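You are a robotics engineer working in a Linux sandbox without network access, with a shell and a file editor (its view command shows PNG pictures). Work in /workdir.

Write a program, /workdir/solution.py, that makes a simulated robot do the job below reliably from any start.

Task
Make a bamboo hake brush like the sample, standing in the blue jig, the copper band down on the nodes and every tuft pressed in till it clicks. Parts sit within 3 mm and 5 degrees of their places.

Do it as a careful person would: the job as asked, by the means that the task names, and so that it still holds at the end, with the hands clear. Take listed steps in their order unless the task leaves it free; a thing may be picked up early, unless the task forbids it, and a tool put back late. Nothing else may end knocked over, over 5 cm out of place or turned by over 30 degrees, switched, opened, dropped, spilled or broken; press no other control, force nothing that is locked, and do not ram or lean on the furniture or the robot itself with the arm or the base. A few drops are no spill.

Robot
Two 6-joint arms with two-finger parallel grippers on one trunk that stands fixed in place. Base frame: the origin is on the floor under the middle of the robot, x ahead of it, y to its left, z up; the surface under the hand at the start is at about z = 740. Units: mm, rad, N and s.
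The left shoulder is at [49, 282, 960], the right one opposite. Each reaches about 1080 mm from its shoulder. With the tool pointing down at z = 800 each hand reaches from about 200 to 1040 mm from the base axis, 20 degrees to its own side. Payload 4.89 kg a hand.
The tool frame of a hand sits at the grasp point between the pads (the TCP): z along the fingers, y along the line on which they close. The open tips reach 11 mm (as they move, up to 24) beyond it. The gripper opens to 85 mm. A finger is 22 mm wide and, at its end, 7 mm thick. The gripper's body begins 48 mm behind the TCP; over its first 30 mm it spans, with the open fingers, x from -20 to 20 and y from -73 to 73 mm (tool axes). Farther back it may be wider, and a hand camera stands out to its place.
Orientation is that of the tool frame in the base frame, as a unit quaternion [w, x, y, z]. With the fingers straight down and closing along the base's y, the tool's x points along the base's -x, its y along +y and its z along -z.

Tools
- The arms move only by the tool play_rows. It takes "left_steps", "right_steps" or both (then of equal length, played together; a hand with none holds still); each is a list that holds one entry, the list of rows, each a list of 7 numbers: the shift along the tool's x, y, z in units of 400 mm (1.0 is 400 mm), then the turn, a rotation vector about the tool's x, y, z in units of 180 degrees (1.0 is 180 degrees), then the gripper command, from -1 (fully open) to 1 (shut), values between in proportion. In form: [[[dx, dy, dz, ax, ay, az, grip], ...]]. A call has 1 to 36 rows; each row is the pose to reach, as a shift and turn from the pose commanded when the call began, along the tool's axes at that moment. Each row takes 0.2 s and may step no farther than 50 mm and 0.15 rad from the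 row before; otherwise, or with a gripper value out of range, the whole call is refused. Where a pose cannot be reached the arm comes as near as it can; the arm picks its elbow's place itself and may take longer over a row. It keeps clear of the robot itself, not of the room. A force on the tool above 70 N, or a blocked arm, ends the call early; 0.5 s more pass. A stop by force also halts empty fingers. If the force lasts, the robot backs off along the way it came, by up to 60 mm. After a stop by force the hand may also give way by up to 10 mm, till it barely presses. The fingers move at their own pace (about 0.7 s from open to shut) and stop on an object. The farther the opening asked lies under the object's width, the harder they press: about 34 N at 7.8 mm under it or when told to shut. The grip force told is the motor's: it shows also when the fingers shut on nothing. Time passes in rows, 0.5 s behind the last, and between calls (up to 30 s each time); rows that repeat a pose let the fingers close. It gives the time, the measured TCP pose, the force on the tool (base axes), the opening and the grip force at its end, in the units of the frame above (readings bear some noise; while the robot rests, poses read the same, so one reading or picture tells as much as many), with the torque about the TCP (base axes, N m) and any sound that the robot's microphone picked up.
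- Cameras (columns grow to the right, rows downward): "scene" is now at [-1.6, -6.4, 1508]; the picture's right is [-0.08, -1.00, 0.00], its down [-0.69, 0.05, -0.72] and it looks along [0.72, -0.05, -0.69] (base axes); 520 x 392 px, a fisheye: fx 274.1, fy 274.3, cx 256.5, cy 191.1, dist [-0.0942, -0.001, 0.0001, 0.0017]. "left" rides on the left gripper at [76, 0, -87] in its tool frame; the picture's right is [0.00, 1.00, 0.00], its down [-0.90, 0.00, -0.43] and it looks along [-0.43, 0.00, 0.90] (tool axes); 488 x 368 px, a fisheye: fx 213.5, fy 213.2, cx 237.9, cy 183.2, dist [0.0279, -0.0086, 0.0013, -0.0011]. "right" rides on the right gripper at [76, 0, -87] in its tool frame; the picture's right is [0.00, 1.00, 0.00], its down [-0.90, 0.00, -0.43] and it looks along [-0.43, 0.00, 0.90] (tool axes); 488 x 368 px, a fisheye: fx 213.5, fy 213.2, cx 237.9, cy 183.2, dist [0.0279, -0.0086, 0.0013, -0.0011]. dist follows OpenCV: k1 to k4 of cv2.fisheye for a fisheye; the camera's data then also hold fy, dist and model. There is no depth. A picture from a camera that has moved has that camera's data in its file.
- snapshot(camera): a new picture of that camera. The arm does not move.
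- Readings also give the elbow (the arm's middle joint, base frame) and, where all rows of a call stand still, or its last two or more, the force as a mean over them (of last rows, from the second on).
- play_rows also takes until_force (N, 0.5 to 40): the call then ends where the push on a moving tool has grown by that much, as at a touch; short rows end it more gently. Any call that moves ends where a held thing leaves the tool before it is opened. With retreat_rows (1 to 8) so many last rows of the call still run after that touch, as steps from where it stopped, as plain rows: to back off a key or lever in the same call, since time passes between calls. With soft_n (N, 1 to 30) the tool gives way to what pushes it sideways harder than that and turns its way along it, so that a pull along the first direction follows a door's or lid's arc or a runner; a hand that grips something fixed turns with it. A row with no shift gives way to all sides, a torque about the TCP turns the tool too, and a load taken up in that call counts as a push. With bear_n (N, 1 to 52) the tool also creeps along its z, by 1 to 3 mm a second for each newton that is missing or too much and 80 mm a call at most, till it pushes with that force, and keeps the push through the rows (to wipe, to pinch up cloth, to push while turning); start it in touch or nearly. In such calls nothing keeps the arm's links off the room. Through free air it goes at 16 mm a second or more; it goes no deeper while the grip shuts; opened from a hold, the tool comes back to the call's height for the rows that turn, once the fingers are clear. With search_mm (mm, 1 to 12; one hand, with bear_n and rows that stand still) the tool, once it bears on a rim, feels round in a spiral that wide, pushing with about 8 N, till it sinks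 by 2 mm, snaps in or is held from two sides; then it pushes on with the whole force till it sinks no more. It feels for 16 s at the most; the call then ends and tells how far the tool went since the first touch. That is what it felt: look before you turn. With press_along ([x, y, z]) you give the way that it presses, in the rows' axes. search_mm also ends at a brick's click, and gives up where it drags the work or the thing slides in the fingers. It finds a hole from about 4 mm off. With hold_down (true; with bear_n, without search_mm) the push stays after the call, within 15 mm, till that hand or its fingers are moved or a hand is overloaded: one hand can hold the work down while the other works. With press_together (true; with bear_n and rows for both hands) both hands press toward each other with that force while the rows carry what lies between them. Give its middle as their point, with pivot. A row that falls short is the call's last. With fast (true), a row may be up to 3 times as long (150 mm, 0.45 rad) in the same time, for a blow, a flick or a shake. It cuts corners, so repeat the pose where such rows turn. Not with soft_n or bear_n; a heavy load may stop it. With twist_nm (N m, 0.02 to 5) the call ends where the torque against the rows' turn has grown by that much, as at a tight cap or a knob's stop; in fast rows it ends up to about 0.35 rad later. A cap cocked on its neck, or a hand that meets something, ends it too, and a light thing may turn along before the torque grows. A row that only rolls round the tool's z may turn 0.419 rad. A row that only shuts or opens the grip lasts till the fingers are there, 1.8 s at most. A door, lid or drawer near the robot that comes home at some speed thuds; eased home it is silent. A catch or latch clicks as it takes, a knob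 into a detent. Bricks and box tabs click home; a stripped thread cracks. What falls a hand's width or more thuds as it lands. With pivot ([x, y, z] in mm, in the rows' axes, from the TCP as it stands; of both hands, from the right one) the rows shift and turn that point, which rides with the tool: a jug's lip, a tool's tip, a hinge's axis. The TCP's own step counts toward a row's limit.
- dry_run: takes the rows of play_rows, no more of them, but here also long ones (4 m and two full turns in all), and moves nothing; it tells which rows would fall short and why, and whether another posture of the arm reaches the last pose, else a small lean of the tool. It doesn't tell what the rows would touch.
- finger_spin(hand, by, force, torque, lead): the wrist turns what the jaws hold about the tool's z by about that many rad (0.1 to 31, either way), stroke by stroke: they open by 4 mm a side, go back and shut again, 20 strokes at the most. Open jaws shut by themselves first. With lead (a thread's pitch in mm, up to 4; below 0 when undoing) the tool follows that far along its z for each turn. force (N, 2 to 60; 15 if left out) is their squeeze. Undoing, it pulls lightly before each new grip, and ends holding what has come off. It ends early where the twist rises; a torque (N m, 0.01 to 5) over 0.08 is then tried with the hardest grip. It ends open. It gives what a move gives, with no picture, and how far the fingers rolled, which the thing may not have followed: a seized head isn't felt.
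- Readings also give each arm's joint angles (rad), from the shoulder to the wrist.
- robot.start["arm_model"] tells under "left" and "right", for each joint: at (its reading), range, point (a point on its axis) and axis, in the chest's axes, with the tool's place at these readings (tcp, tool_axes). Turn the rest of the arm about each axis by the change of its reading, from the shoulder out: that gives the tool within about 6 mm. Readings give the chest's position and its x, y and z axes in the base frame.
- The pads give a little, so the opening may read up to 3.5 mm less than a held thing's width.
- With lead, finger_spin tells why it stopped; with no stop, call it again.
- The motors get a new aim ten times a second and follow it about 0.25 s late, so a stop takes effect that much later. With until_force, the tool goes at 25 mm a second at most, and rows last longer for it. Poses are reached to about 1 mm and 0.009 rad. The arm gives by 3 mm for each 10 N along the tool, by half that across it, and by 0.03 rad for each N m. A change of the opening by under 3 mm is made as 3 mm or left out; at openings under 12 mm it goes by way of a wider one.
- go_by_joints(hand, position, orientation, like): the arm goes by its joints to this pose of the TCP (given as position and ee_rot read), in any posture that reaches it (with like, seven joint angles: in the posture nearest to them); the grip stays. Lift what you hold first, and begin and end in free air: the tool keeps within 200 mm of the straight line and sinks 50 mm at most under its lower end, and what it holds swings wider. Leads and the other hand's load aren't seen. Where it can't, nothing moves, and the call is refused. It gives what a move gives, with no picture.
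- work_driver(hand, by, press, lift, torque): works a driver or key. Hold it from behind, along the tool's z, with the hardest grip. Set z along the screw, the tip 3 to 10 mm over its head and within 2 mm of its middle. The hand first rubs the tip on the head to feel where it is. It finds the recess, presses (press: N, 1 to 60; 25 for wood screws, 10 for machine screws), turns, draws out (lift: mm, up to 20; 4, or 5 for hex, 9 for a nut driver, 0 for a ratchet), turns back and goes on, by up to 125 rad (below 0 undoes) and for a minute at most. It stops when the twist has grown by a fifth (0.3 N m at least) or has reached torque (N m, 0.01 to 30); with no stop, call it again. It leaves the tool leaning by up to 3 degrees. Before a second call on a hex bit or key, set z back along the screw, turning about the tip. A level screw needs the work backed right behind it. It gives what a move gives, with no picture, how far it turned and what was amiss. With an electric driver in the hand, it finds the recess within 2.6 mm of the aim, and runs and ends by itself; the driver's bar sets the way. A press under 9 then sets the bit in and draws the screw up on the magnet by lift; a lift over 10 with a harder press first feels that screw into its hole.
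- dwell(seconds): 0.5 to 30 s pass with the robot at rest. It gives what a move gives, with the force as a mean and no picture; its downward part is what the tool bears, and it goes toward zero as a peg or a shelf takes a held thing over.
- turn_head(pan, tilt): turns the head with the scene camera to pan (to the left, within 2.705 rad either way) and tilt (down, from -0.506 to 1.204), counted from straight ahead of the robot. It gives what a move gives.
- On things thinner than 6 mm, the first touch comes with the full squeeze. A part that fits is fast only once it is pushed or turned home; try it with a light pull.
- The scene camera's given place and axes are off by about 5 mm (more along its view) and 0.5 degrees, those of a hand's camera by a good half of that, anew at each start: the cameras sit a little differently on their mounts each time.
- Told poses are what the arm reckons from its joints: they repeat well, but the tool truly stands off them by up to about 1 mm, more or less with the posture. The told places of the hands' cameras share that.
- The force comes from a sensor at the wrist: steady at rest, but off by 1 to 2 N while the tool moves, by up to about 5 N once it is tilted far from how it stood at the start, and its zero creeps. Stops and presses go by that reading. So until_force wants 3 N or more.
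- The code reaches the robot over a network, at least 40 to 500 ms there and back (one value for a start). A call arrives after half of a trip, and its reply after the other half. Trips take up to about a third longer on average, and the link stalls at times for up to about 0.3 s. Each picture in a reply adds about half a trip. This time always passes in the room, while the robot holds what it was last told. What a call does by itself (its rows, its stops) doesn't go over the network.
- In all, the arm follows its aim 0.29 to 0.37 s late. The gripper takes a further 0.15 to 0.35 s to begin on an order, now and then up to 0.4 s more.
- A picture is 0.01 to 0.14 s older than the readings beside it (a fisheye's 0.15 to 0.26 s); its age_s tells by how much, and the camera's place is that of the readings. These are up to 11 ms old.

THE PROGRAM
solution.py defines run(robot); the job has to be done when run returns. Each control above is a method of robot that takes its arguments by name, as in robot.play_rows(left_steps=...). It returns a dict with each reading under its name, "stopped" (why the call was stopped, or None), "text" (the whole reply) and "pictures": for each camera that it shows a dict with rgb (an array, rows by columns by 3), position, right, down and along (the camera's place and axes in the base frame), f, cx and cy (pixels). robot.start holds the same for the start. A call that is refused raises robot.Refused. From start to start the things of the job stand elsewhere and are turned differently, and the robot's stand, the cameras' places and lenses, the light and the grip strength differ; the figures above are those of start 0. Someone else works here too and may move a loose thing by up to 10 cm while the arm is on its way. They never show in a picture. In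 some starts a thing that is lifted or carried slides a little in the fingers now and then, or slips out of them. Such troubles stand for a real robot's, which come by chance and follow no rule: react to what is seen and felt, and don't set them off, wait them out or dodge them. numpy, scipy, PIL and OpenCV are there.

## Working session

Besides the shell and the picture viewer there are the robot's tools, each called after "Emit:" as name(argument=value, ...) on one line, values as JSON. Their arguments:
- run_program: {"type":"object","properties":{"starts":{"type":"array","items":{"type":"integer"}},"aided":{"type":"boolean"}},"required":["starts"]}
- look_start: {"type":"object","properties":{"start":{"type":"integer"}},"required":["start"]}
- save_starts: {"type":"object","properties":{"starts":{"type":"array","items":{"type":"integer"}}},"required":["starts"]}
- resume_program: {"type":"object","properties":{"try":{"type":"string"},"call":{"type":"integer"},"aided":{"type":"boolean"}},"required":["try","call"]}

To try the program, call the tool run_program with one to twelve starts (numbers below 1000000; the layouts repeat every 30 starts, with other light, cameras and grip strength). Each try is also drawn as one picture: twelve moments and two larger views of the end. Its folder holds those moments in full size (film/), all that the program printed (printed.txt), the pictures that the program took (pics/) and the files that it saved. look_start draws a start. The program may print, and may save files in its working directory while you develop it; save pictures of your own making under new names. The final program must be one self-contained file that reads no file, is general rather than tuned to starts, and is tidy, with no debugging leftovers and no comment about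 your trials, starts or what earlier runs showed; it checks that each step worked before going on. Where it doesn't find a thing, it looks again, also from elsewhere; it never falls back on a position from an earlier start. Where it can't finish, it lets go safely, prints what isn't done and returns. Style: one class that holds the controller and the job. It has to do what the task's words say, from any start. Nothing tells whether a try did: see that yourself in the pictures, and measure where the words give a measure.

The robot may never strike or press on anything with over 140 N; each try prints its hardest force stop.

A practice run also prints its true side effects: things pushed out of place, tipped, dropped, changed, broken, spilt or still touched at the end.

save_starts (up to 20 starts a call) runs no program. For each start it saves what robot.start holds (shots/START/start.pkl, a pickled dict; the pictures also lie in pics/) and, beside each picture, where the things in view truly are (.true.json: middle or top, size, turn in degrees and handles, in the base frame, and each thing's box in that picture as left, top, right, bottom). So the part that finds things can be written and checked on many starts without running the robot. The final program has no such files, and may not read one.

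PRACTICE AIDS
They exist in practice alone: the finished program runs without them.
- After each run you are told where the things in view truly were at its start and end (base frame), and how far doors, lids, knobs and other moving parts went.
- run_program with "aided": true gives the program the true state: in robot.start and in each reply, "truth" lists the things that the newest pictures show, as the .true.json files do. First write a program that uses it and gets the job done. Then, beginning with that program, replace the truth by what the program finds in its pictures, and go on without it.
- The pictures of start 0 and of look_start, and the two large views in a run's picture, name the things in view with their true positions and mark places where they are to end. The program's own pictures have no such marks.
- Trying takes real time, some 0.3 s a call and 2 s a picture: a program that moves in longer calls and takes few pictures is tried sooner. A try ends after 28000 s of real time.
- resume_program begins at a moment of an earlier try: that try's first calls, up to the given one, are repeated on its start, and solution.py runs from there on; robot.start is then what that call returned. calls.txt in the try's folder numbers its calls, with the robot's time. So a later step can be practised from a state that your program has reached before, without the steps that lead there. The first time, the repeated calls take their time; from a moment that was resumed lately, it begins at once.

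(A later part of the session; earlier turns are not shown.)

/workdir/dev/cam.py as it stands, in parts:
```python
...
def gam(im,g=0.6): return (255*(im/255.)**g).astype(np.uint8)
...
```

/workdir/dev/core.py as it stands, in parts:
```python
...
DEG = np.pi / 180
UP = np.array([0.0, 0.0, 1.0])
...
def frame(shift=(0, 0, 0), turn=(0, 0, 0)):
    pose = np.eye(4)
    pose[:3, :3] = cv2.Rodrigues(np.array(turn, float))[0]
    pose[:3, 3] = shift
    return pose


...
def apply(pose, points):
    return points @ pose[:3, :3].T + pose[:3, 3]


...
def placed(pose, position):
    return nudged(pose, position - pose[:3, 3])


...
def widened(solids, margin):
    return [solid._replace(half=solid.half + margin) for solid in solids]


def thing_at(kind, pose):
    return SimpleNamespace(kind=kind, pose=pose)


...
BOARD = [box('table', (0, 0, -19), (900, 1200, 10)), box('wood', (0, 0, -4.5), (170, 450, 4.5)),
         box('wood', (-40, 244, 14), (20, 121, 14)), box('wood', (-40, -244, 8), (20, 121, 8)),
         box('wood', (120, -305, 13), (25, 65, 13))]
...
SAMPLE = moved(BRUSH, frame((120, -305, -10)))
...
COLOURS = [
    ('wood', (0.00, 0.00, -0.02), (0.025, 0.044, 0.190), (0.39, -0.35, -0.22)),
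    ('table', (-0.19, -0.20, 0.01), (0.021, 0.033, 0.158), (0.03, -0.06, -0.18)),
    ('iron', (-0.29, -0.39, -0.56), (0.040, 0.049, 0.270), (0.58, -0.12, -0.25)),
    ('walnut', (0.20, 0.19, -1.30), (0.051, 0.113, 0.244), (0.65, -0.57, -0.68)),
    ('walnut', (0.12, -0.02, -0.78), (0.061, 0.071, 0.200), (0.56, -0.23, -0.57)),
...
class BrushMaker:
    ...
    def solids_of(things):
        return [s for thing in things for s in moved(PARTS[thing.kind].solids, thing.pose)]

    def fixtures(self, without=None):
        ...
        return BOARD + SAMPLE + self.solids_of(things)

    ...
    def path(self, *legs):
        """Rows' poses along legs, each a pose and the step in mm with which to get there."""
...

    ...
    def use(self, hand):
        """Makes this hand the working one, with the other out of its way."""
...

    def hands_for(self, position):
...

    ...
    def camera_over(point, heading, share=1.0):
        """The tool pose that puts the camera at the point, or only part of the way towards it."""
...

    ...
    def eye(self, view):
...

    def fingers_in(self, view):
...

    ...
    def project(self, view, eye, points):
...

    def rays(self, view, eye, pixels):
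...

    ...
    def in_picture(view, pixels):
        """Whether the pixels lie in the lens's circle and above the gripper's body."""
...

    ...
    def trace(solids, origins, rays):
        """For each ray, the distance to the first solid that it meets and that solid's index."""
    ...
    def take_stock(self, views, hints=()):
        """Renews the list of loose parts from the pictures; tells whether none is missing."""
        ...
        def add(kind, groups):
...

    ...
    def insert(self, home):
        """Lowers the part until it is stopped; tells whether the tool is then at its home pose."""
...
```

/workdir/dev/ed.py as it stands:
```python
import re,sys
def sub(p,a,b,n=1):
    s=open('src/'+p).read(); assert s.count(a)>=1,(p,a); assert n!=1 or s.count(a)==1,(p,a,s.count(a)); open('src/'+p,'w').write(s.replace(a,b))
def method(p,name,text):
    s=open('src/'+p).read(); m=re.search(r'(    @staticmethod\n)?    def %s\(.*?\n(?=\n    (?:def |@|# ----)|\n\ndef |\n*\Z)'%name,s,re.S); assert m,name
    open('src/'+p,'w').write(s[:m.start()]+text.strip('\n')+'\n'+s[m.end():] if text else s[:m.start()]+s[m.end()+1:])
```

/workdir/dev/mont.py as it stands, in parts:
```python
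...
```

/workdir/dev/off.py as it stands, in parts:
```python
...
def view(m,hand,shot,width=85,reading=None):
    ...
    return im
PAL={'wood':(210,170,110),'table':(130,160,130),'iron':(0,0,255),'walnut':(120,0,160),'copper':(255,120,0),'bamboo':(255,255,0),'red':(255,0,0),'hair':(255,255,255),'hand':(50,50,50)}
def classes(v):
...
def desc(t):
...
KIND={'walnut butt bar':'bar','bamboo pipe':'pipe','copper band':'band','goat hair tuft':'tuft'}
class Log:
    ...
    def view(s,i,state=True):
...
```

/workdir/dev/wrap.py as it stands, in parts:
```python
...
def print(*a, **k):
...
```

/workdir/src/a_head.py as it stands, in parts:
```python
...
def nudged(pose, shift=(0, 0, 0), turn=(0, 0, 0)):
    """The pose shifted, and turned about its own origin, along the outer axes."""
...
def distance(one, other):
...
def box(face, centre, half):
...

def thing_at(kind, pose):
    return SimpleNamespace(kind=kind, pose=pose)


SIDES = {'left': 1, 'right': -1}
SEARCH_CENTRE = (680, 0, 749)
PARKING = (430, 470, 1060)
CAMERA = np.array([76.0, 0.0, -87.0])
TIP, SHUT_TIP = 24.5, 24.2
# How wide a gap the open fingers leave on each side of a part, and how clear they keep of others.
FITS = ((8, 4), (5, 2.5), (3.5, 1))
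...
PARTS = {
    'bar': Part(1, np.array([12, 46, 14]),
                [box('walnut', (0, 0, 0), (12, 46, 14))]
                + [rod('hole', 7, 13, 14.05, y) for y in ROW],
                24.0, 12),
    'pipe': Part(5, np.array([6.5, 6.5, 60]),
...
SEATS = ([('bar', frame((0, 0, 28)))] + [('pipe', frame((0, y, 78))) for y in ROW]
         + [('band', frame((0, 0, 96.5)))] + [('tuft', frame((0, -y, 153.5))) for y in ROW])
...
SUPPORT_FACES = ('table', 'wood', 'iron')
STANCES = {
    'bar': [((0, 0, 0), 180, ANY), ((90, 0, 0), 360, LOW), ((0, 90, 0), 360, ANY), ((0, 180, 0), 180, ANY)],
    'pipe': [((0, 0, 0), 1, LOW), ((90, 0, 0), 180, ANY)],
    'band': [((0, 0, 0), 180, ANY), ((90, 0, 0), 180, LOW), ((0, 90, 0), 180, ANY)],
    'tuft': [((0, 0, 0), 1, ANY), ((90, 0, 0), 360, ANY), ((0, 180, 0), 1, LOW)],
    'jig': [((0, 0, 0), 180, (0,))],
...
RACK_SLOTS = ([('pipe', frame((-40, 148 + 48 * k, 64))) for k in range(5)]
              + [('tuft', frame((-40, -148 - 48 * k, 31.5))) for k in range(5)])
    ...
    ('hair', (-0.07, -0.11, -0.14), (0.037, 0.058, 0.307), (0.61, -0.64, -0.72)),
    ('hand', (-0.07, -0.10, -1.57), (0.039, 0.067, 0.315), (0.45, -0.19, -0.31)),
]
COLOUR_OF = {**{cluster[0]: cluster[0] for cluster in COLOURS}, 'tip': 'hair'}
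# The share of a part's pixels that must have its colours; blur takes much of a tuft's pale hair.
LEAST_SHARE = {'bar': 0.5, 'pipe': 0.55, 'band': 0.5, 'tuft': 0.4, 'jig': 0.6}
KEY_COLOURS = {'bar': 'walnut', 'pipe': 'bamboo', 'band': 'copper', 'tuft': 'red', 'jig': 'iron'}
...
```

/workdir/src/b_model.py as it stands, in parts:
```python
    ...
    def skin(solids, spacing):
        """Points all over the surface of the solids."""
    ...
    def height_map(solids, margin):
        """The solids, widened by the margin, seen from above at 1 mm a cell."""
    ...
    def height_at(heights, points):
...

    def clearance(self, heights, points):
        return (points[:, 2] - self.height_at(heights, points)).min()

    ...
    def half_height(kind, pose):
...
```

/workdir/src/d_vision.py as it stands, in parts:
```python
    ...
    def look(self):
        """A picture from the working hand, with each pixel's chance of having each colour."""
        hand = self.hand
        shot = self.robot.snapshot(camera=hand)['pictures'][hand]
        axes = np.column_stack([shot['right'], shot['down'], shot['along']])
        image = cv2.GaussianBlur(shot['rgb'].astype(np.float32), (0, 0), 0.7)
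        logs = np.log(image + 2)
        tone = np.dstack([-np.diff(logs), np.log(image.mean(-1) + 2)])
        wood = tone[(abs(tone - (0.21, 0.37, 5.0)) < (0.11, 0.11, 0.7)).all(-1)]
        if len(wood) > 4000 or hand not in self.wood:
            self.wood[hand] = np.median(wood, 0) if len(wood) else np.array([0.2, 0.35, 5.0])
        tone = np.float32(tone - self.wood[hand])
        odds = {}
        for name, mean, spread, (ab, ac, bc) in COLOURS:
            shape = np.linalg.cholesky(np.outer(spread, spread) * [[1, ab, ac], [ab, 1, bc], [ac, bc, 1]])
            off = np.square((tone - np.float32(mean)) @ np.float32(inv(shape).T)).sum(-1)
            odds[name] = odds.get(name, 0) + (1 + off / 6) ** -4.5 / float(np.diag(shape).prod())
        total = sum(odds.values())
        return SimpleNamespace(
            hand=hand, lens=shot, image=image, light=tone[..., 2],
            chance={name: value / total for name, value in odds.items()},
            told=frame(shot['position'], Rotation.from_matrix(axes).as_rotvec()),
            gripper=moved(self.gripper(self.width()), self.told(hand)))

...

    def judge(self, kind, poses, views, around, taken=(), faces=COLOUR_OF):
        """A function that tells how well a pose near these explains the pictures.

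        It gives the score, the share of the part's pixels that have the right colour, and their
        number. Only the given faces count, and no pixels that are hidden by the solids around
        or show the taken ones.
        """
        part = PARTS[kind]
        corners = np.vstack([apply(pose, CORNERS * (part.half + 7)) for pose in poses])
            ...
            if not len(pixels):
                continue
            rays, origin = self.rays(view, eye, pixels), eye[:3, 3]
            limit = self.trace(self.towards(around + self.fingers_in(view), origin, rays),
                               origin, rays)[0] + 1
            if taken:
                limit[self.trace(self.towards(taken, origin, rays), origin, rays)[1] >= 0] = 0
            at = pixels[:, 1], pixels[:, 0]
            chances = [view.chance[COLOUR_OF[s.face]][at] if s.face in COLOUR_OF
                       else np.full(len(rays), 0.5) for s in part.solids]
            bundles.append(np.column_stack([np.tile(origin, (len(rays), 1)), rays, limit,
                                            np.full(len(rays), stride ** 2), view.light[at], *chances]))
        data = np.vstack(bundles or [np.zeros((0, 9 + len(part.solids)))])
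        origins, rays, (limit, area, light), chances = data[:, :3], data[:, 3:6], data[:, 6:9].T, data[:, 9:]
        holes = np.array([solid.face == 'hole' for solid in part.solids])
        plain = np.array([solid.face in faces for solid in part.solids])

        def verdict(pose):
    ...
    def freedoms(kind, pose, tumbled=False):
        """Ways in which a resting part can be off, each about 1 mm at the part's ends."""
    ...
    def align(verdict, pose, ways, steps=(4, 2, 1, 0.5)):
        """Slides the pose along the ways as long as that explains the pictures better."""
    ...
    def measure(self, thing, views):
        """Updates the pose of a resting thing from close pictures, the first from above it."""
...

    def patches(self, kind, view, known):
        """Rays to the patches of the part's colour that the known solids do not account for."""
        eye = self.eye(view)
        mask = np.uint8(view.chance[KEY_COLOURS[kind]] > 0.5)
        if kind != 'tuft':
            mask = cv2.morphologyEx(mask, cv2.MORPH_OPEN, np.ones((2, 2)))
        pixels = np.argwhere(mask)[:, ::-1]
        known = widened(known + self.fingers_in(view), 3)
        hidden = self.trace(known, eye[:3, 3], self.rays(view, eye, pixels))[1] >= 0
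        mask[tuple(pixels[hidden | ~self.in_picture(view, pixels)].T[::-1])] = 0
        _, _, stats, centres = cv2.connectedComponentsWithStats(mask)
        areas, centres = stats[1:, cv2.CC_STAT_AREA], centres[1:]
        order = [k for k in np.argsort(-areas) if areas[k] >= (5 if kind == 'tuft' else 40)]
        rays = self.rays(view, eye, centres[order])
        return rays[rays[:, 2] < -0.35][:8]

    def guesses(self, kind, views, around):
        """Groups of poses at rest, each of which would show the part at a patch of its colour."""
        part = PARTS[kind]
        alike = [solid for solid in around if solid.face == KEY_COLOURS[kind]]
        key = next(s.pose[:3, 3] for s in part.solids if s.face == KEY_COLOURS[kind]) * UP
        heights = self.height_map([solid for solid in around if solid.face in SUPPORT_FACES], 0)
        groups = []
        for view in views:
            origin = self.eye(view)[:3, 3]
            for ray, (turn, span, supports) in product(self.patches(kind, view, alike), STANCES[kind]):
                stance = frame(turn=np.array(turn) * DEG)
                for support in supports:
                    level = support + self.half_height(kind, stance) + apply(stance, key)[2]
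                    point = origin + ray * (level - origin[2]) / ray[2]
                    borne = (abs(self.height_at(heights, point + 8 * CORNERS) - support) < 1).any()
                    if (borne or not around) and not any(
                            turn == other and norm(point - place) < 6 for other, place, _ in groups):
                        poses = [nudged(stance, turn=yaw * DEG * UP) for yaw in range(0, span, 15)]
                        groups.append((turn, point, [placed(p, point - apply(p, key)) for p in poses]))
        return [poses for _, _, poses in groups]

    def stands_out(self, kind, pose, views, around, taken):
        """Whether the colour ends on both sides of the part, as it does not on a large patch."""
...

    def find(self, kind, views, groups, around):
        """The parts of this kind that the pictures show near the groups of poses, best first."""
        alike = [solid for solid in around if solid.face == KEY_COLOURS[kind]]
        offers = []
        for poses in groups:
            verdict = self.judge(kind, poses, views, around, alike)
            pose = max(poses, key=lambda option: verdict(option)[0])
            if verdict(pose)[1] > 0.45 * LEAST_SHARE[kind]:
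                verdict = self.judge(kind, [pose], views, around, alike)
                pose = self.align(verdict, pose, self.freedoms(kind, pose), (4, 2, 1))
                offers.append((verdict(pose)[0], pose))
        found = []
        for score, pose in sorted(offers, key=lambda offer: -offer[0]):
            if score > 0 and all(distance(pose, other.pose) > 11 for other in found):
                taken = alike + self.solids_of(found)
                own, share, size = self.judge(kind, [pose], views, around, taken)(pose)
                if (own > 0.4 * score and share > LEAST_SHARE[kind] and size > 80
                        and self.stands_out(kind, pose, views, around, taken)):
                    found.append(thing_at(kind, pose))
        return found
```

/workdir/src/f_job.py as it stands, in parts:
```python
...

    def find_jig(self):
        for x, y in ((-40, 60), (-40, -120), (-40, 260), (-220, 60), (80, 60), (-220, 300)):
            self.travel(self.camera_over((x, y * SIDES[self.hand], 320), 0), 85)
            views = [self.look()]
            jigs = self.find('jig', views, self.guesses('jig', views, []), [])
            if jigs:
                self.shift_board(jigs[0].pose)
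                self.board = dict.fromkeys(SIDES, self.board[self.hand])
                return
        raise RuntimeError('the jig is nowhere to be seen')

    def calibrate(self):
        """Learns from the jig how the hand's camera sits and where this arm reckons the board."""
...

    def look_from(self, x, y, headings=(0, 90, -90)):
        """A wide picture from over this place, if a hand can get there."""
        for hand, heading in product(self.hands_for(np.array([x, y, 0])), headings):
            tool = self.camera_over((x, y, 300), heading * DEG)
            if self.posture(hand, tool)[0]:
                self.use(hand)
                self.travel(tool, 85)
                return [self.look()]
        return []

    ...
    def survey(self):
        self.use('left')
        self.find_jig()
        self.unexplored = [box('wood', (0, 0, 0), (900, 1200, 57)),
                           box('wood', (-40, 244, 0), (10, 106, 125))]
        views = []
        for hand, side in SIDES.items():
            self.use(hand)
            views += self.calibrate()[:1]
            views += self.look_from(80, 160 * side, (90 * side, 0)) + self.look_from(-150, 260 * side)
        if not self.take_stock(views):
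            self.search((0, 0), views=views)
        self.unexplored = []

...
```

View /workdir/v/a.png

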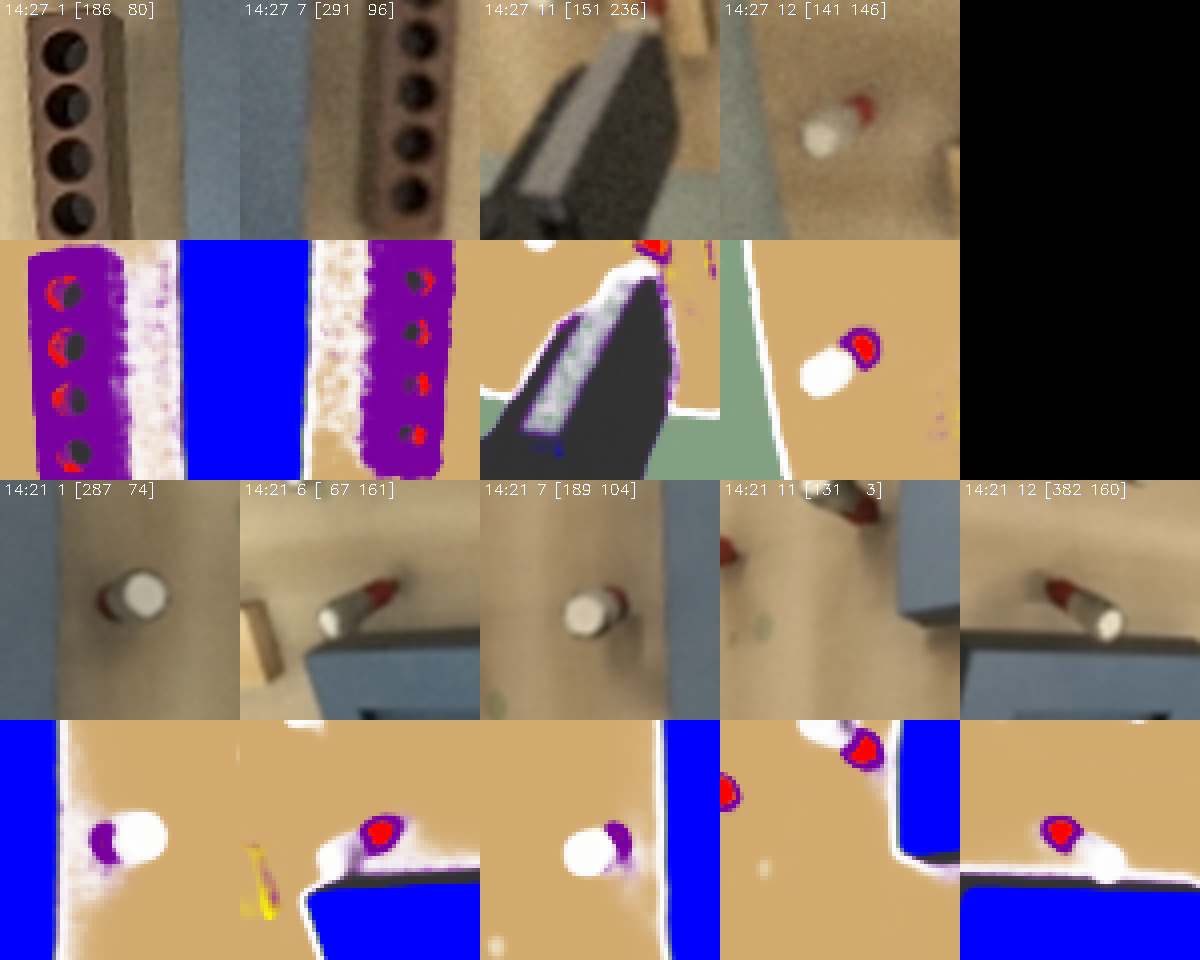

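```bash
cd /workdir; cat > dev/t20.py <<'E'
from off import *
rng=np.random.default_rng(0); out={}
def truth_things(L,e):
    m=L.m; B=inv(m.board[e['hand']]); r=[]
    for t in e['truth'] or []:
        k=KIND.get(t['name'])
        if not k: continue
        p=apply(B,np.array(t['centre']))
        if 4<t['tilt']<80: return None
        if k in('bar','band'): R=frame(turn=(t['yaw']-90)*DEG*UP)
        elif t['tilt']>45: R=frame(turn=t['yaw']*DEG*UP)@frame(turn=(np.pi/2,0,0))
        else: R=np.eye(4)
        r.append(thing_at(k,placed(R,p)))
    return r
if __name__=='__main__':
  for d in sorted(glob.glob('runs/01[34]_start*')):
    run='%d:%s'%(int(d[5:8]),d.split('start')[1]); L=Log(run); m=L.m
    if len(L.views)<20: continue
    ids=[1,5,6,7,11,12]+list(rng.choice(np.arange(13,len(L.views)),min(9,len(L.views)-13),replace=False))
    for i in ids:
        e=L.views[i]; v=L.view(i); T=truth_things(L,e)
        if T is None: continue
        S=BOARD+SAMPLE+m.solids_of([m.jig]+T); F=m.fingers_in(v); eye=m.eye(v)
        px=np.mgrid[0:368,0:488][::-1].transpose(1,2,0).reshape(-1,2); ok=m.in_picture(v,px); rays=m.rays(v,eye,px[ok])
        A=S+widened(F,3); dep,idx=m.trace(A,eye[:3,3],rays); hit=eye[:3,3]+rays*np.minimum(dep,3000)[:,None]
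        names=np.array([s.face for s in A]+['none'])[idx]; names[names=='tip']='hair'
        names[(hit[:,1]>440)|(hit[:,1]<-700)|(hit[:,0]>380)|(hit[:,0]<-350)]='none'
        names[(names=='wood')&(hit[:,0]>85)&(hit[:,1]<-230)]='none'
        own=m.trace(widened(F,-2),eye[:3,3],rays)[1]>=0; names[(names=='hand')&~own]='none'
        tone=np.dstack([-np.diff(np.log(v.image+2)),np.log(v.image.mean(-1)+2)])-m.wood[v.hand]
        for name in set(names)-{'none','peg'}:
            M=np.zeros(368*488,np.uint8); M[np.flatnonzero(ok)[names==name]]=1; k=7 if name in('wood','table','iron','hand') else 3
            M=cv2.erode(M.reshape(368,488),np.ones((k,k)))>0; X=tone[M]
            if name=='wood':
                near=cv2.dilate(np.isin(np.arange(368*488),np.flatnonzero(ok)[~np.isin(names,['wood','table','none','hand'])]).reshape(368,488).astype(np.uint8),np.ones((31,31)))>0
                X=np.vstack([rng.permutation(tone[M&near])[:300],rng.permutation(X)[:100]])
            if len(X): out.setdefault(name,[]).append(rng.permutation(X)[:400 if name=='wood' else 150])
    print(run,end=' ',flush=True)
  pickle.dump({k:np.vstack(v) for k,v in out.items()},open('dev/cols.pkl','wb')); print({k:sum(map(len,v)) for k,v in out.items()})
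E
time python3 dev/t20.py
cat > dev/t21.py <<'E'
from off import *
D=pickle.load(open('dev/cols.pkl','rb')); rng=np.random.default_rng(1)
def dens(X,mu,C):
    Lc=np.linalg.cholesky(C); off=np.square((X-mu)@inv(Lc).T).sum(1); return (1+off/6)**-4.5/np.diag(Lc).prod(),off
def fit(X,k):
    X=rng.permutation(X)[:20000]; best=None
    for t in range(3):
        mu=X[rng.choice(len(X),k)]; C=[np.cov(X.T)]*k; w=np.ones(k)/k
        for it in range(60):
            R=[dens(X,mu[j],C[j]) for j in range(k)]; P=np.array([r[0] for r in R])*w[:,None]; ll=np.log(P.sum(0)).mean(); P/=P.sum(0); U=P*9/(6+np.array([r[1] for r in R]))
            mu=U@X/U.sum(1)[:,None]; C=[((X-mu[j]).T*U[j])@(X-mu[j])/P[j].sum()+1e-4*np.eye(3) for j in range(k)]; w=P.mean(1)
        if best is None or ll>best[0]: best=(ll,mu,C,w)
    return best
K=dict(wood=2,table=1,iron=2,walnut=2,hole=1,copper=2,bamboo=2,red=2,hair=2,hand=1); M={}
for n,k in K.items():
    ll,mu,C,w=fit(D[n],k); M[n]=(mu,C,w)
    for j in range(k):
        s=np.sqrt(np.diag(C[j])); c=C[j]/np.outer(s,s)
        print("    ('%s', %.2f, (%.2f, %.2f, %.2f), (%.3f, %.3f, %.3f), (%.2f, %.2f, %.2f)),"%(n,w[j],*mu[j],*s,c[0,1],c[0,2],c[1,2]))
def conf(M):
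    for n in K:
        X=D[n][::5]; P=np.array([sum(dens(X,mu[j],C[j])[0]*w[j] for j in range(len(w))) for mu,C,w in M.values()]); P/=P.sum(0)
        print('%7s'%n,' '.join('%s %.2f'%(a,b) for a,b in zip(M,P.mean(1)) if b>.015))
conf(M); O={}
for n,mu,s,(a,b,c) in COLOURS: O.setdefault(n,([],[],[])); O[n][0].append(np.array(mu)); O[n][1].append(np.outer(s,s)*[[1,a,b],[a,1,c],[b,c,1]]); O[n][2].append(1)
print('old'); conf(O)
E
python3 dev/t21.py
```

```text
13:0 13:11 13:12 13:13 13:14 13:15 13:3 13:4 13:5 13:6 13:9 14:17 14:20 14:21 14:22 14:23 14:24 14:25 14:27 14:28 14:29 {np.str_('hole'): 26558, np.str_('iron'): 39942, np.str_('hair'): 30010, np.str_('red'): 11787, np.str_('walnut'): 33831, np.str_('table'): 45600, np.str_('bamboo'): 37748, np.str_('hand'): 45600, np.str_('wood'): 121600, np.str_('copper'): 28076}
    ('wood', 0.90, (0.00, -0.00, -0.06), (0.019, 0.028, 0.169), (0.59, -0.57, -0.41)),
    ('wood', 0.10, (0.06, 0.12, -0.18), (0.030, 0.052, 0.221), (0.82, -0.81, -0.71)),
    ('table', 1.00, (-0.18, -0.20, 0.02), (0.013, 0.016, 0.100), (0.15, -0.15, -0.55)),
    ('iron', 0.12, (-0.19, -0.25, -1.25), (0.040, 0.047, 0.252), (0.71, 0.17, -0.14)),
    ('iron', 0.88, (-0.28, -0.39, -0.45), (0.033, 0.025, 0.209), (0.72, 0.30, 0.09)),
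    ('walnut', 0.47, (0.10, -0.10, -0.85), (0.068, 0.075, 0.345), (0.83, -0.34, -0.16)),
    ('walnut', 0.53, (0.19, 0.16, -1.24), (0.059, 0.122, 0.239), (0.72, -0.67, -0.65)),
    ('hole', 1.00, (0.25, 0.44, -1.74), (0.207, 0.387, 0.702), (0.01, -0.79, 0.11)),
    ('copper', 0.47, (0.36, 0.28, -0.49), (0.088, 0.102, 0.251), (0.89, -0.54, -0.59)),
    ('copper', 0.53, (0.53, 0.66, -0.83), (0.079, 0.215, 0.177), (0.91, -0.35, -0.43)),
    ('bamboo', 0.24, (0.11, 0.50, -0.93), (0.042, 0.166, 0.278), (0.80, -0.62, -0.74)),
    ('bamboo', 0.76, (0.09, 0.42, -0.52), (0.039, 0.108, 0.199), (0.67, -0.78, -0.70)),
    ('red', 0.06, (-0.08, -0.12, -0.09), (0.018, 0.027, 0.273), (0.48, -0.60, -0.67)),
    ('red', 0.94, (0.80, -0.01, -0.96), (0.130, 0.093, 0.264), (-0.17, -0.29, -0.64)),
    ('hair', 0.06, (0.11, -0.05, -0.57), (0.164, 0.055, 0.203), (0.02, -0.22, -0.29)),
    ('hair', 0.94, (-0.07, -0.11, -0.17), (0.036, 0.056, 0.342), (0.87, -0.76, -0.84)),
    ('hand', 1.00, (-0.08, -0.14, -1.24), (0.048, 0.066, 0.570), (0.70, -0.41, -0.31)),
   wood wood 0.94 hair 0.03
  table table 0.99
   iron iron 0.96 hand 0.04
 walnut walnut 0.82 hole 0.11 hair 0.03 hand 0.03
   hole walnut 0.08 hole 0.66 bamboo 0.18 hair 0.02 hand 0.06
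 copper walnut 0.02 copper 0.94
 bamboo wood 0.02 hole 0.05 bamboo 0.92
    red red 0.91 hair 0.06
   hair wood 0.04 walnut 0.03 red 0.06 hair 0.78 hand 0.07
   hand wood 0.05 table 0.08 iron 0.02 hair 0.05 hand 0.77
old
   wood wood 0.92 walnut 0.02 bamboo 0.03 hair 0.03
  table table 0.99
   iron iron 0.93 hand 0.06
 walnut walnut 0.91 hair 0.02 hand 0.05
   hole walnut 0.33 copper 0.08 bamboo 0.38 red 0.07 hair 0.03 hand 0.11
 copper wood 0.02 walnut 0.04 copper 0.94
 bamboo wood 0.02 bamboo 0.96
    red walnut 0.02 copper 0.02 red 0.90 hair 0.05
   hair wood 0.07 walnut 0.07 hair 0.82 hand 0.02
   hand wood 0.05 table 0.10 walnut 0.03 hair 0.07 hand 0.74
real	2m44.559s
user	5m1.938s
sys	0m1.943s
```

```bash
cd /workdir; cat > dev/t22.py <<'E'
from off import *
D=pickle.load(open('dev/cols.pkl','rb')); ims=[]
for a,b,ra,rb in ((0,1,(-.25,.15),(-.35,.25)),(0,2,(-.25,.15),(-1.3,.7)),(1,2,(-.35,.25),(-1.3,.7))):
    im=np.zeros((450,450,3))
    for c,n in enumerate(('wood','hair','table')):
        H=np.histogram2d(D[n][:,b],D[n][:,a],150,(rb,ra))[0]/len(D[n]); im[...,c]=cv2.resize(np.clip(np.log10(H+1e-9)+4.8,0,2.5)/2.5*255,(450,450),interpolation=cv2.INTER_NEAREST)[::-1]
    ims.append(im.astype(np.uint8))
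cv2.imwrite('v/a.png',np.hstack(ims)[...,::-1])
E
python3 dev/t22.py
```

```text
(no output)
```

View /workdir/v/a.png

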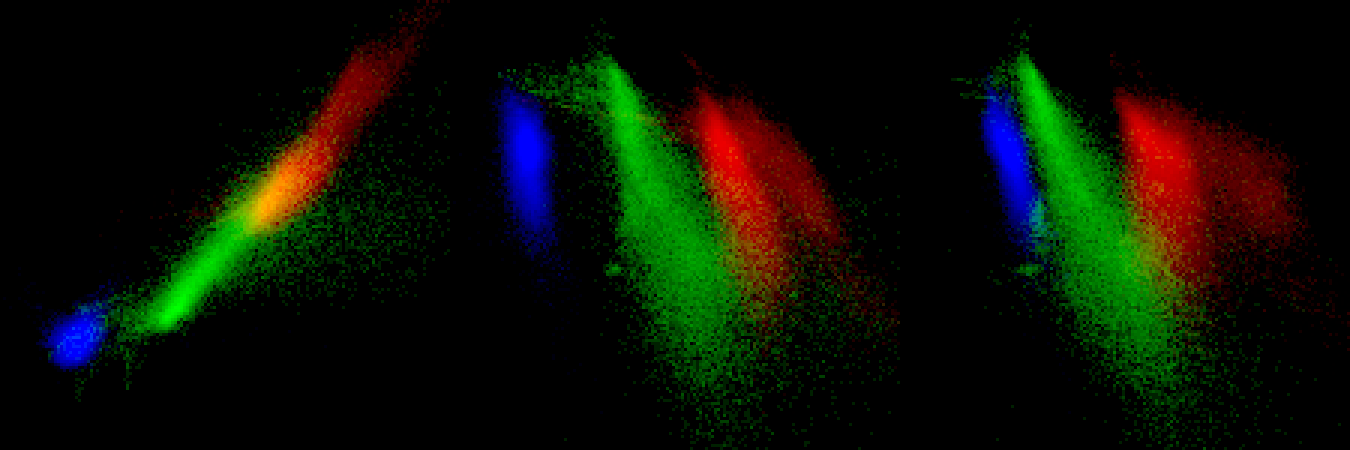

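```bash
cd /workdir; cat > dev/t23.py <<'E'
from off import *
out=[];sh=[]
for d in sorted(glob.glob('runs/01[34]_start*')):
    run='%d:%s'%(int(d[5:8]),d.split('start')[1]); L=Log(run); m=L.m
    if run in('14:21','14:27','13:0','14:25'): continue
    for ev in L.events:
        if ev[0]=='measure' and ev[1]=='tuft' and ev[3][2,2]>.9 and len(ev[4])==2:
          for i in ev[4]:
            v=L.view(i); tone=np.dstack([-np.diff(np.log(v.image+2)),np.log(v.image.mean(-1)+2)])-m.wood[v.hand]
            P=apply(ev[3],np.array([(x,y,24.5) for x in(-3,0,3) for y in(-3,0,3)])); px=m.project(v,m.eye(v),P).round().astype(int); out.append(tone[px[:,1],px[:,0]])
X=np.vstack(out); print(len(X),np.median(X,0),np.percentile(X,[2,16,84,98],axis=0),np.corrcoef(X.T))
E
python3 dev/t23.py
```

```text
1494 [-0.09 -0.14  0.05] [[-0.11 -0.18 -0.3 ]
 [-0.1  -0.17 -0.19]
 [-0.06 -0.1   0.19]
 [-0.04 -0.07  0.28]] [[ 1.    0.9  -0.76]
 [ 0.9   1.   -0.84]
 [-0.76 -0.84  1.  ]]
```

```bash
cd /workdir; python3 - <<'E'
import sys; sys.path.insert(0,'dev')
from ed import *
sub('a_head.py',"    ('hand', (-0.07","    ('tip', (-0.09, -0.14, 0.05), (0.022, 0.035, 0.190), (0.75, -0.60, -0.65)),\n    ('hand', (-0.07")
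sub('a_head.py',"COLOUR_OF = {**{cluster[0]: cluster[0] for cluster in COLOURS}, 'tip': 'hair'}\n","PLAIN_FACES = tuple(cluster[0] for cluster in COLOURS)\n")
sub('d_vision.py',"        total = sum(odds.values())\n","        total = sum(odds.values())\n        odds['hair'] += odds['tip']\n")
sub('d_vision.py',"faces=COLOUR_OF)","faces=PLAIN_FACES)")
sub('d_vision.py','''            chances = [view.chance[COLOUR_OF[s.face]][at] if s.face in COLOUR_OF
                       else np.full(len(rays), 0.5) for s in part.solids]''','''            chances = [view.chance.get(solid.face, view.light)[at] for solid in part.solids]''')
sub('d_vision.py',"view.chance.get(solid.face, view.light)[at] for solid in part.solids]","view.chance[solid.face][at] if solid.face in faces else np.zeros(len(rays))\n                       for solid in part.solids]")
sub('d_vision.py','''        alike = [solid for solid in around if solid.face == KEY_COLOURS[kind]]
        key = next(''','''        key = next(''')
sub('d_vision.py',"product(self.patches(kind, view, alike), STANCES[kind])","product(self.patches(kind, view, around), STANCES[kind])")
sub('d_vision.py','''    def patches(self, kind, view, known):
        """Rays to the patches of the part's colour that the known solids do not account for."""''','''    def patches(self, kind, view, around):
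        """Rays to the patches of the part's colour that the parts around do not account for."""''')
sub('d_vision.py',"known = widened(known + self.fingers_in(view), 3)","known = widened(parts_among(around) + self.fingers_in(view), 3)")
sub('a_head.py','''def thing_at(kind, pose):''','''def parts_among(solids):
    return [solid for solid in solids if solid.face not in SUPPORT_FACES]


def thing_at(kind, pose):''')
method('d_vision.py','find','''
    def find(self, kind, views, groups, around):
        """The parts of this kind that the pictures show near the groups of poses, best first."""
        known, offers = parts_among(around), []
        for poses in groups:
            verdict = self.judge(kind, poses, views, around, known)
            pose = max(poses, key=lambda option: verdict(option)[0])
            if verdict(pose)[1] > 0.45 * LEAST_SHARE[kind]:
                verdict = self.judge(kind, [pose], views, around, known)
                pose = self.align(verdict, pose, self.freedoms(kind, pose), (4, 2, 1))
                offers.append((verdict(pose)[0], pose))
        found = []
        for score, pose in sorted(offers, key=lambda offer: -offer[0]):
            if score > 0 and all(distance(pose, other.pose) > 11 for other in found):
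                taken = known + widened(self.solids_of(found), 1)
                own, share, size = self.judge(kind, [pose], views, around, taken)(pose)
                _, key_share, key_size = self.judge(kind, [pose], views, around, taken,
                                                    [KEY_COLOURS[kind]])(pose)
                if (own > 0.4 * score and share > LEAST_SHARE[kind] and size > 80
                        and key_share > 0.2 and key_share * key_size > 8
                        and self.stands_out(kind, pose, views, around, taken)):
                    found.append(thing_at(kind, pose))
        return found
''')
E
sed -i "s/'hand':(50,50,50)}/'hand':(50,50,50),'tip':(-255,0,0)}/" dev/off.py
cat > dev/t9.py <<'E'
from off import *
from multiprocessing import Pool
def one(d):
    run='%d:%s'%(int(d[5:8]),d.split('start')[1]); L=Log(run); m=L.m
    if len(L.views)<13: return ''
    ids=[e['id'] for e in L.views if e['by']=='look_from' and not e['loose'] and not e['built'] and e['id']<15]+[e['id'] for e in L.views if e['by']=='calibrate'][::4]
    V=[L.view(i) for i in sorted(ids)]; m.loose=[]; m.built=[]; t=time.process_time(); ok=m.take_stock(V); t=time.process_time()-t
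    T={(q['name'],tuple(q['centre'])):q for i in ids for q in L.views[i]['truth'] or [] if q['name'] in KIND}; out=[]; worst=0; used=set()
    for th in m.loose:
        p=(m.board['left']@th.pose)[:3,3]; k=min((k for k in T if KIND[k[0]]==th.kind),key=lambda k:norm(p-k[1])); e=norm(p-k[1]); used.add(k)
        if e>4: out.append('%s %s off %.0f'%(th.kind,th.pose[:3,3],e))
        else: worst=max(worst,e)
    return '%s %s %.1fs worst %.1f %s missed %s'%(run,ok,t,worst,out,[(KIND[k[0]],np.array(k[1])-m.board['left'][:3,3]) for k in T if k not in used])
if __name__=='__main__':
    for r in Pool(2).imap(one,sorted(sum([glob.glob('runs/%03d_start*'%int(a)) for a in sys.argv[1:]],[]))): print(r)
E
export OMP_NUM_THREADS=1 OPENBLAS_NUM_THREADS=1; time python3 dev/t9.py 13 14
```

```text
13:0 True 4.9s worst 1.3 [] missed []
13:11 True 3.9s worst 2.6 [] missed []
13:12 True 5.9s worst 1.5 [] missed []
13:13 True 4.4s worst 1.8 [] missed []
13:14 True 4.2s worst 1.7 [] missed []
13:15 True 3.8s worst 2.2 ['tuft [ -58.96 -371.05   40.5 ] off 19'] missed []

13:3 True 5.1s worst 2.3 [] missed []
13:4 True 3.6s worst 1.3 [] missed []
13:5 True 5.1s worst 1.5 [] missed []
13:6 True 6.3s worst 1.4 [] missed []
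13:9 True 5.0s worst 3.5 [] missed []
14:17 True 4.1s worst 3.3 ['tuft [ -74.35 -389.1    24.5 ] off 4'] missed []
14:20 True 7.5s worst 2.0 [] missed []
14:21 True 6.2s worst 3.2 [] missed []
14:22 True 4.8s worst 2.8 [] missed []
14:23 True 5.5s worst 2.3 [] missed []
14:24 True 6.1s worst 2.3 [] missed []
14:25 True 4.6s worst 1.9 [] missed []
14:27 True 4.1s worst 2.0 [] missed []
14:28 True 4.0s worst 1.6 [] missed []
14:29 True 3.9s worst 3.8 [] missed []
real	0m59.532s
user	1m52.332s
sys	0m0.391s
```

```bash
cd /workdir; python3 - <<'E'
import sys; sys.path.insert(0,'dev')
from ed import *
sub('d_vision.py',"if (borne or not around) and not any(","if borne and not any(")
sub('d_vision.py','''        heights = self.height_map([solid for solid in around if solid.face in SUPPORT_FACES], 0)
        groups = []''','''        heights, groups = self.supports(around), []''')
sub('d_vision.py','''        known, offers = parts_among(around), []''','''        known, heights, offers = parts_among(around), self.supports(around), []''')
sub('d_vision.py','''                offers.append((verdict(pose)[0], pose))''','''                if self.rests(kind, pose, heights):
                    offers.append((verdict(pose)[0], pose))''')
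sub('b_model.py','''    def clearance(self, heights, points):''','''    def supports(self, solids):
        return self.height_map([solid for solid in solids if solid.face in SUPPORT_FACES], 0)

    def rests(self, kind, pose, heights):
        """Whether the part, so placed, sits in a hole made for it or lies on a surface."""
        if any(name == kind and distance(pose, place) < 5 for name, place in RACK_SLOTS + SEATS):
            return True
        core = apply(pose, self.skin([box(kind, (0, 0, 0), PARTS[kind].half - 4.5)], 10))
        return abs(pose[2, 3] - self.half_height(kind, pose) - self.height_at(heights, core).max()) < 2

    def clearance(self, heights, points):''')
sub('f_job.py','''            jigs = self.find('jig', views, self.guesses('jig', views, []), [])''','''            jigs = self.find('jig', views, self.guesses('jig', views, floor), floor)''')
sub('f_job.py','''    def find_jig(self):
''','''    def find_jig(self):
        floor = [box('wood', (0, 0, -5), (900, 1200, 5))]
''')
sub('f_job.py','''        for hand, side in SIDES.items():
            self.use(hand)
            views += self.calibrate()[:1]
            views += self.look_from(80, 160 * side, (90 * side, 0)) + self.look_from(-150, 260 * side)
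''','''        for hand, places in LOOKOUTS.items():
            self.use(hand)
            views += self.calibrate()[:1]
            for place in places:
                views += self.look_from(*place)
''')
sub('f_job.py','''    def look_from(self, x, y, headings=(0, 90, -90)):''','''    def look_from(self, x, y, heading=0):''')
sub('f_job.py','''        for hand, heading in product(self.hands_for(np.array([x, y, 0])), headings):
            tool = self.camera_over((x, y, 300), heading * DEG)''','''        for hand, turn in product(self.hands_for(np.array([x, y, 0])), (heading, 0, 90, -90)):
            tool = self.camera_over((x, y, 300), turn * DEG)''')
sub('a_head.py',"PARKING = (430, 470, 1060)\n","PARKING = (430, 470, 1060)\nLOOKOUTS = {'left': ((80, 160, 90), (-150, 260, 0)),\n            'right': ((80, -160, -90), (-150, -220, 0), (-130, -430, 0))}\n")
E
cat > dev/t24.py <<'E'
from off import *
from multiprocessing import Pool
def one(d):
    run='%d:%s'%(int(d[5:8]),d.split('start')[1]); L=Log(run); m=L.m; rng=np.random.default_rng(0); out=[]; ev=[e for e in L.events if e[0]=='measure']; E=[]
    if run in ('14:21','14:27','14:25','13:0'): ev=ev[:0]
    for e in ev:
        if len(e[4])<2 or e[1] not in sys.argv[1]: continue
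        vs=[L.view(i) for i in e[4]]; th=min((t for t in m.loose if t.kind==e[1]),key=lambda t:distance(t.pose,e[2])); a=rng.uniform(0,7)
        th.pose=nudged(e[3],4*np.array([np.cos(a),np.sin(a),0]))
        try: m.measure(th,vs[:1]); d1=distance(th.pose,e[3]); m.measure(th,vs); d2=distance(th.pose,e[3])
        except RuntimeError: d1=d2=99
        E.append(d2)
        if d1>1.5 or d2>.6: out.append('%s%s %.1f %.1f'%(e[1],e[4],d1,d2))
    return '%s n %d %s'%(run,len(E),out)
if __name__=='__main__':
    print('; '.join(Pool(2).imap(one,sorted(sum([glob.glob('runs/%03d_start*'%int(a)) for a in sys.argv[2:]],[])))))
E
export OMP_NUM_THREADS=1 OPENBLAS_NUM_THREADS=1; python3 dev/t9.py 13 14 | grep -v "\[\] missed \[\]"; time python3 dev/t24.py tuft 13 14
```

```text
14:17 True 3.9s worst 3.3 ['tuft [ -74.35 -389.1    24.5 ] off 4'] missed []
13:0 n 0 []; 13:11 n 7 ['tuft[45, 46] 1.5 0.0']; 13:12 n 7 []; 13:13 n 2 []; 13:14 n 5 []; 13:15 n 5 ['tuft[39, 40] 99.0 99.0']; 13:16 n 0 []; 13:3 n 5 []; 13:4 n 5 ['tuft[47, 48] 99.0 99.0', 'tuft[53, 54] 1.1 0.8']; 13:5 n 5 []; 13:6 n 7 []; 13:9 n 5 []; 14:17 n 5 []; 14:20 n 5 ['tuft[52, 53] 99.0 99.0']; 14:21 n 0 []; 14:22 n 5 ['tuft[44, 45] 1.2 0.7']; 14:23 n 5 ['tuft[54, 55] 1.8 0.0']; 14:24 n 5 ['tuft[42, 43] 0.8 0.7']; 14:25 n 0 []; 14:27 n 0 []; 14:28 n 5 []; 14:29 n 5 ['tuft[50, 51] 99.0 99.0', 'tuft[58, 59] 99.0 99.0']
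real	0m10.424s
user	0m19.008s
sys	0m0.809s
```

```bash
cd /workdir; cat > dev/t25.py <<'E'
from off import *
ims=[]
for a in sys.argv[1:]:
  r,ids=a.split('='); L=Log(r); m=L.m
  for i in map(int,ids.split(',')):
    v=L.view(i); ev=[e for e in L.events if e[0]=='measure' and e[4][-1]==i][0]
    o=m.project(v,m.eye(v),ev[3][:3,3][None])[0].astype(int); crop=(max(o[0]-25,0),max(o[1]-30,0),max(o[0]-25,0)+50,max(o[1]-30,0)+60)
    a1=gam(cv2.resize(v.lens['rgb'][crop[1]:crop[3],crop[0]:crop[2]],None,fx=3,fy=3,interpolation=cv2.INTER_CUBIC),.9)
    a3=cv2.resize(classes(v)[crop[1]:crop[3],crop[0]:crop[2]],None,fx=3,fy=3,interpolation=cv2.INTER_NEAREST)
    ims.append(np.vstack([a1,a3])); px=m.project(v,m.eye(v),apply(ev[3],24.5*UP)[None])[0].astype(int)
    tone=np.dstack([-np.diff(np.log(v.image+2)),np.log(v.image.mean(-1)+2)])-m.wood[v.hand]
    print(r,i,m.judge(ev[1],[ev[3]],[v],m.fixtures())(ev[3]),tone[px[1],px[0]],m.wood[v.hand])
cv2.imwrite('v/a.png',np.hstack(ims)[...,::-1])
E
python3 dev/t25.py 13:15=39,40 13:4=47,48 14:20=52,53 14:29=50,51
```

```text
13:15 39 (np.float64(-17.521184821836705), np.float64(0.3018996024567803), np.float64(484.0)) [-0.06 -0.09 -0.26] [0.18 0.31 5.12]
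13:15 40 (np.float64(356.5966690702061), np.float64(0.5853249025819987), np.float64(672.0)) [-0.09 -0.17  0.18] [0.18 0.32 5.07]
13:4 47 (np.float64(33.92155539438124), np.float64(0.36019141634405366), np.float64(422.0)) [-0.06 -0.09 -0.24] [0.17 0.34 4.97]
13:4 48 (np.float64(326.5234586228592), np.float64(0.5903008763434265), np.float64(604.0)) [-0.1  -0.17  0.2 ] [0.17 0.34 4.91]
14:20 52 (np.float64(-59.9785040429235), np.float64(0.25245663959130243), np.float64(444.0)) [-0.05 -0.08 -0.3 ] [0.22 0.34 5.07]
14:20 53 (np.float64(295.2207527950499), np.float64(0.5643880403932533), np.float64(604.0)) [-0.1  -0.17  0.21] [0.22 0.35 4.97]
14:29 50 (np.float64(50.23139698158945), np.float64(0.38326372415817317), np.float64(397.0)) [-0.06 -0.1  -0.21] [0.18 0.34 4.95]
14:29 51 (np.float64(265.60268552032295), np.float64(0.5505578867363915), np.float64(576.0)) [-0.1  -0.17  0.17] [0.19 0.35 4.93]
```

View /workdir/v/a.png

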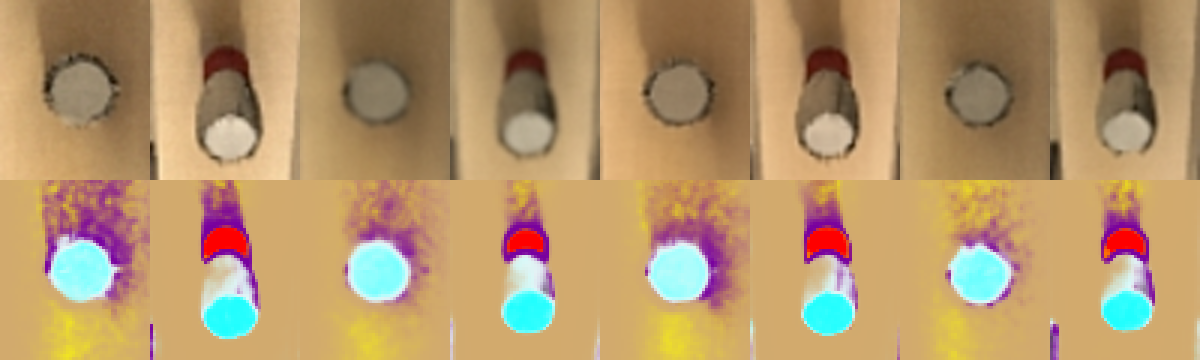

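```bash
cd /workdir; python3 - <<'E'
import sys; sys.path.insert(0,'dev')
from ed import *
sub('d_vision.py',"        odds['hair'] += odds['tip']\n","        odds['hair'], odds['tip'] = odds['hair'] + odds['tip'], 0.6 * odds['hair'] + odds['tip']\n")
E
export OMP_NUM_THREADS=1 OPENBLAS_NUM_THREADS=1; python3 dev/t9.py 13 14 | grep -v "\[\] missed \[\]"; python3 dev/t24.py tuft 13 14;  python3 dev/t24.py barbandpipe 13 14
```

```text
14:17 True 5.4s worst 3.3 ['tuft [ -74.35 -389.1    24.5 ] off 4'] missed []
13:0 n 0 []; 13:11 n 7 ['tuft[36, 37] 0.6 0.8', 'tuft[45, 46] 1.5 0.0']; 13:12 n 7 []; 13:13 n 2 []; 13:14 n 5 []; 13:15 n 5 []; 13:16 n 0 []; 13:3 n 5 []; 13:4 n 5 ['tuft[53, 54] 1.1 0.8']; 13:5 n 5 []; 13:6 n 7 []; 13:9 n 5 []; 14:17 n 5 []; 14:20 n 5 []; 14:21 n 0 []; 14:22 n 5 ['tuft[44, 45] 1.5 0.7']; 14:23 n 5 []; 14:24 n 5 ['tuft[42, 43] 0.8 0.7']; 14:25 n 0 []; 14:27 n 0 []; 14:28 n 5 []; 14:29 n 5 []
13:0 n 0 []; 13:11 n 7 []; 13:12 n 7 ['band[41, 42] 7.5 0.0']; 13:13 n 6 ['bar[13, 14] 3.1 0.1']; 13:14 n 7 ['band[33, 34] 0.5 0.7']; 13:15 n 7 []; 13:16 n 0 []; 13:3 n 7 []; 13:4 n 8 []; 13:5 n 7 ['band[33, 34] 1.7 0.1']; 13:6 n 8 []; 13:9 n 7 []; 14:17 n 7 []; 14:20 n 7 []; 14:21 n 0 []; 14:22 n 7 []; 14:23 n 7 []; 14:24 n 7 []; 14:25 n 0 []; 14:27 n 0 []; 14:28 n 8 []; 14:29 n 8 []
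```

```bash
cd /workdir; cat > dev/t26.py <<'E'
from off import *
for run,i in (('13:12',41),('13:13',13)):
    L=Log(run); m=L.m; e=[e for e in L.events if e[0]=='measure' and e[4][0]==i][1]
    for a in np.arange(8)*np.pi/4:
        v=L.view(i); th=min((t for t in m.loose if t.kind==e[1]),key=lambda t:distance(t.pose,e[2])); th.pose=nudged(e[3],4*np.array([np.cos(a),np.sin(a),0])); m.measure(th,[v])
        if distance(th.pose,e[3])>1: print(run,a,desc(th),desc(e[3]),m.judge(th.kind,[th.pose],[v],m.fixtures())(th.pose),m.judge(th.kind,[e[3]],[v],m.fixtures())(e[3]))
E
python3 dev/t26.py | sed 's/np.float64//g'
```

```text
13:12 0.0 band [164.78   5.11   7.5 ] z-axis [0. 0. 1.] yaw 108.0  [164.23   8.37   7.5 ] z-axis [0. 0. 1.] yaw 108.2 ((2637.3770518074434), (0.7981547481593363), (3312.0)) ((2507.7986631597537), (0.7958015566855672), (3168.0))
13:12 1.5707963267948966 band [164.77   5.11   7.5 ] z-axis [0. 0. 1.] yaw 108.1  [164.23   8.37   7.5 ] z-axis [0. 0. 1.] yaw 108.2 ((2651.3510060897725), (0.8024515795521816), (3294.0)) ((2507.7986631597537), (0.7958015566855672), (3168.0))
13:12 2.356194490192345 band [164.77   4.86   7.5 ] z-axis [0. 0. 1.] yaw 108.1  [164.23   8.37   7.5 ] z-axis [0. 0. 1.] yaw 108.2 ((2468.6303997324685), (0.7885159584092648), (3177.0)) ((2507.7986631597537), (0.7958015566855672), (3168.0))
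13:12 3.141592653589793 band [164.78   5.11   7.5 ] z-axis [0. 0. 1.] yaw 108.0  [164.23   8.37   7.5 ] z-axis [0. 0. 1.] yaw 108.2 ((2637.3770518074434), (0.7981547481593363), (3312.0)) ((2507.7986631597537), (0.7958015566855672), (3168.0))
13:12 3.9269908169872414 band [164.79   4.94   7.5 ] z-axis [0. 0. 1.] yaw 108.1  [164.23   8.37   7.5 ] z-axis [0. 0. 1.] yaw 108.2 ((2488.29371322265), (0.7927231239303425), (3168.0)) ((2507.7986631597537), (0.7958015566855672), (3168.0))
13:12 4.71238898038469 band [164.56   6.84   7.5 ] z-axis [0. 0. 1.] yaw 108.3  [164.23   8.37   7.5 ] z-axis [0. 0. 1.] yaw 108.2 ((2585.5722119843863), (0.7913975494980906), (3303.0)) ((2507.7986631597537), (0.7958015566855672), (3168.0))
13:13 4.71238898038469 bar [ 63.52 203.91  14.  ] z-axis [0. 0. 1.] yaw 130.1  [ 62.6  205.07  14.  ] z-axis [0. 0. 1.] yaw 130.2 ((7034.007303122431), (0.9041353104809342), (3870.0)) ((6927.234184468374), (0.8886751583870124), (3897.0))
```

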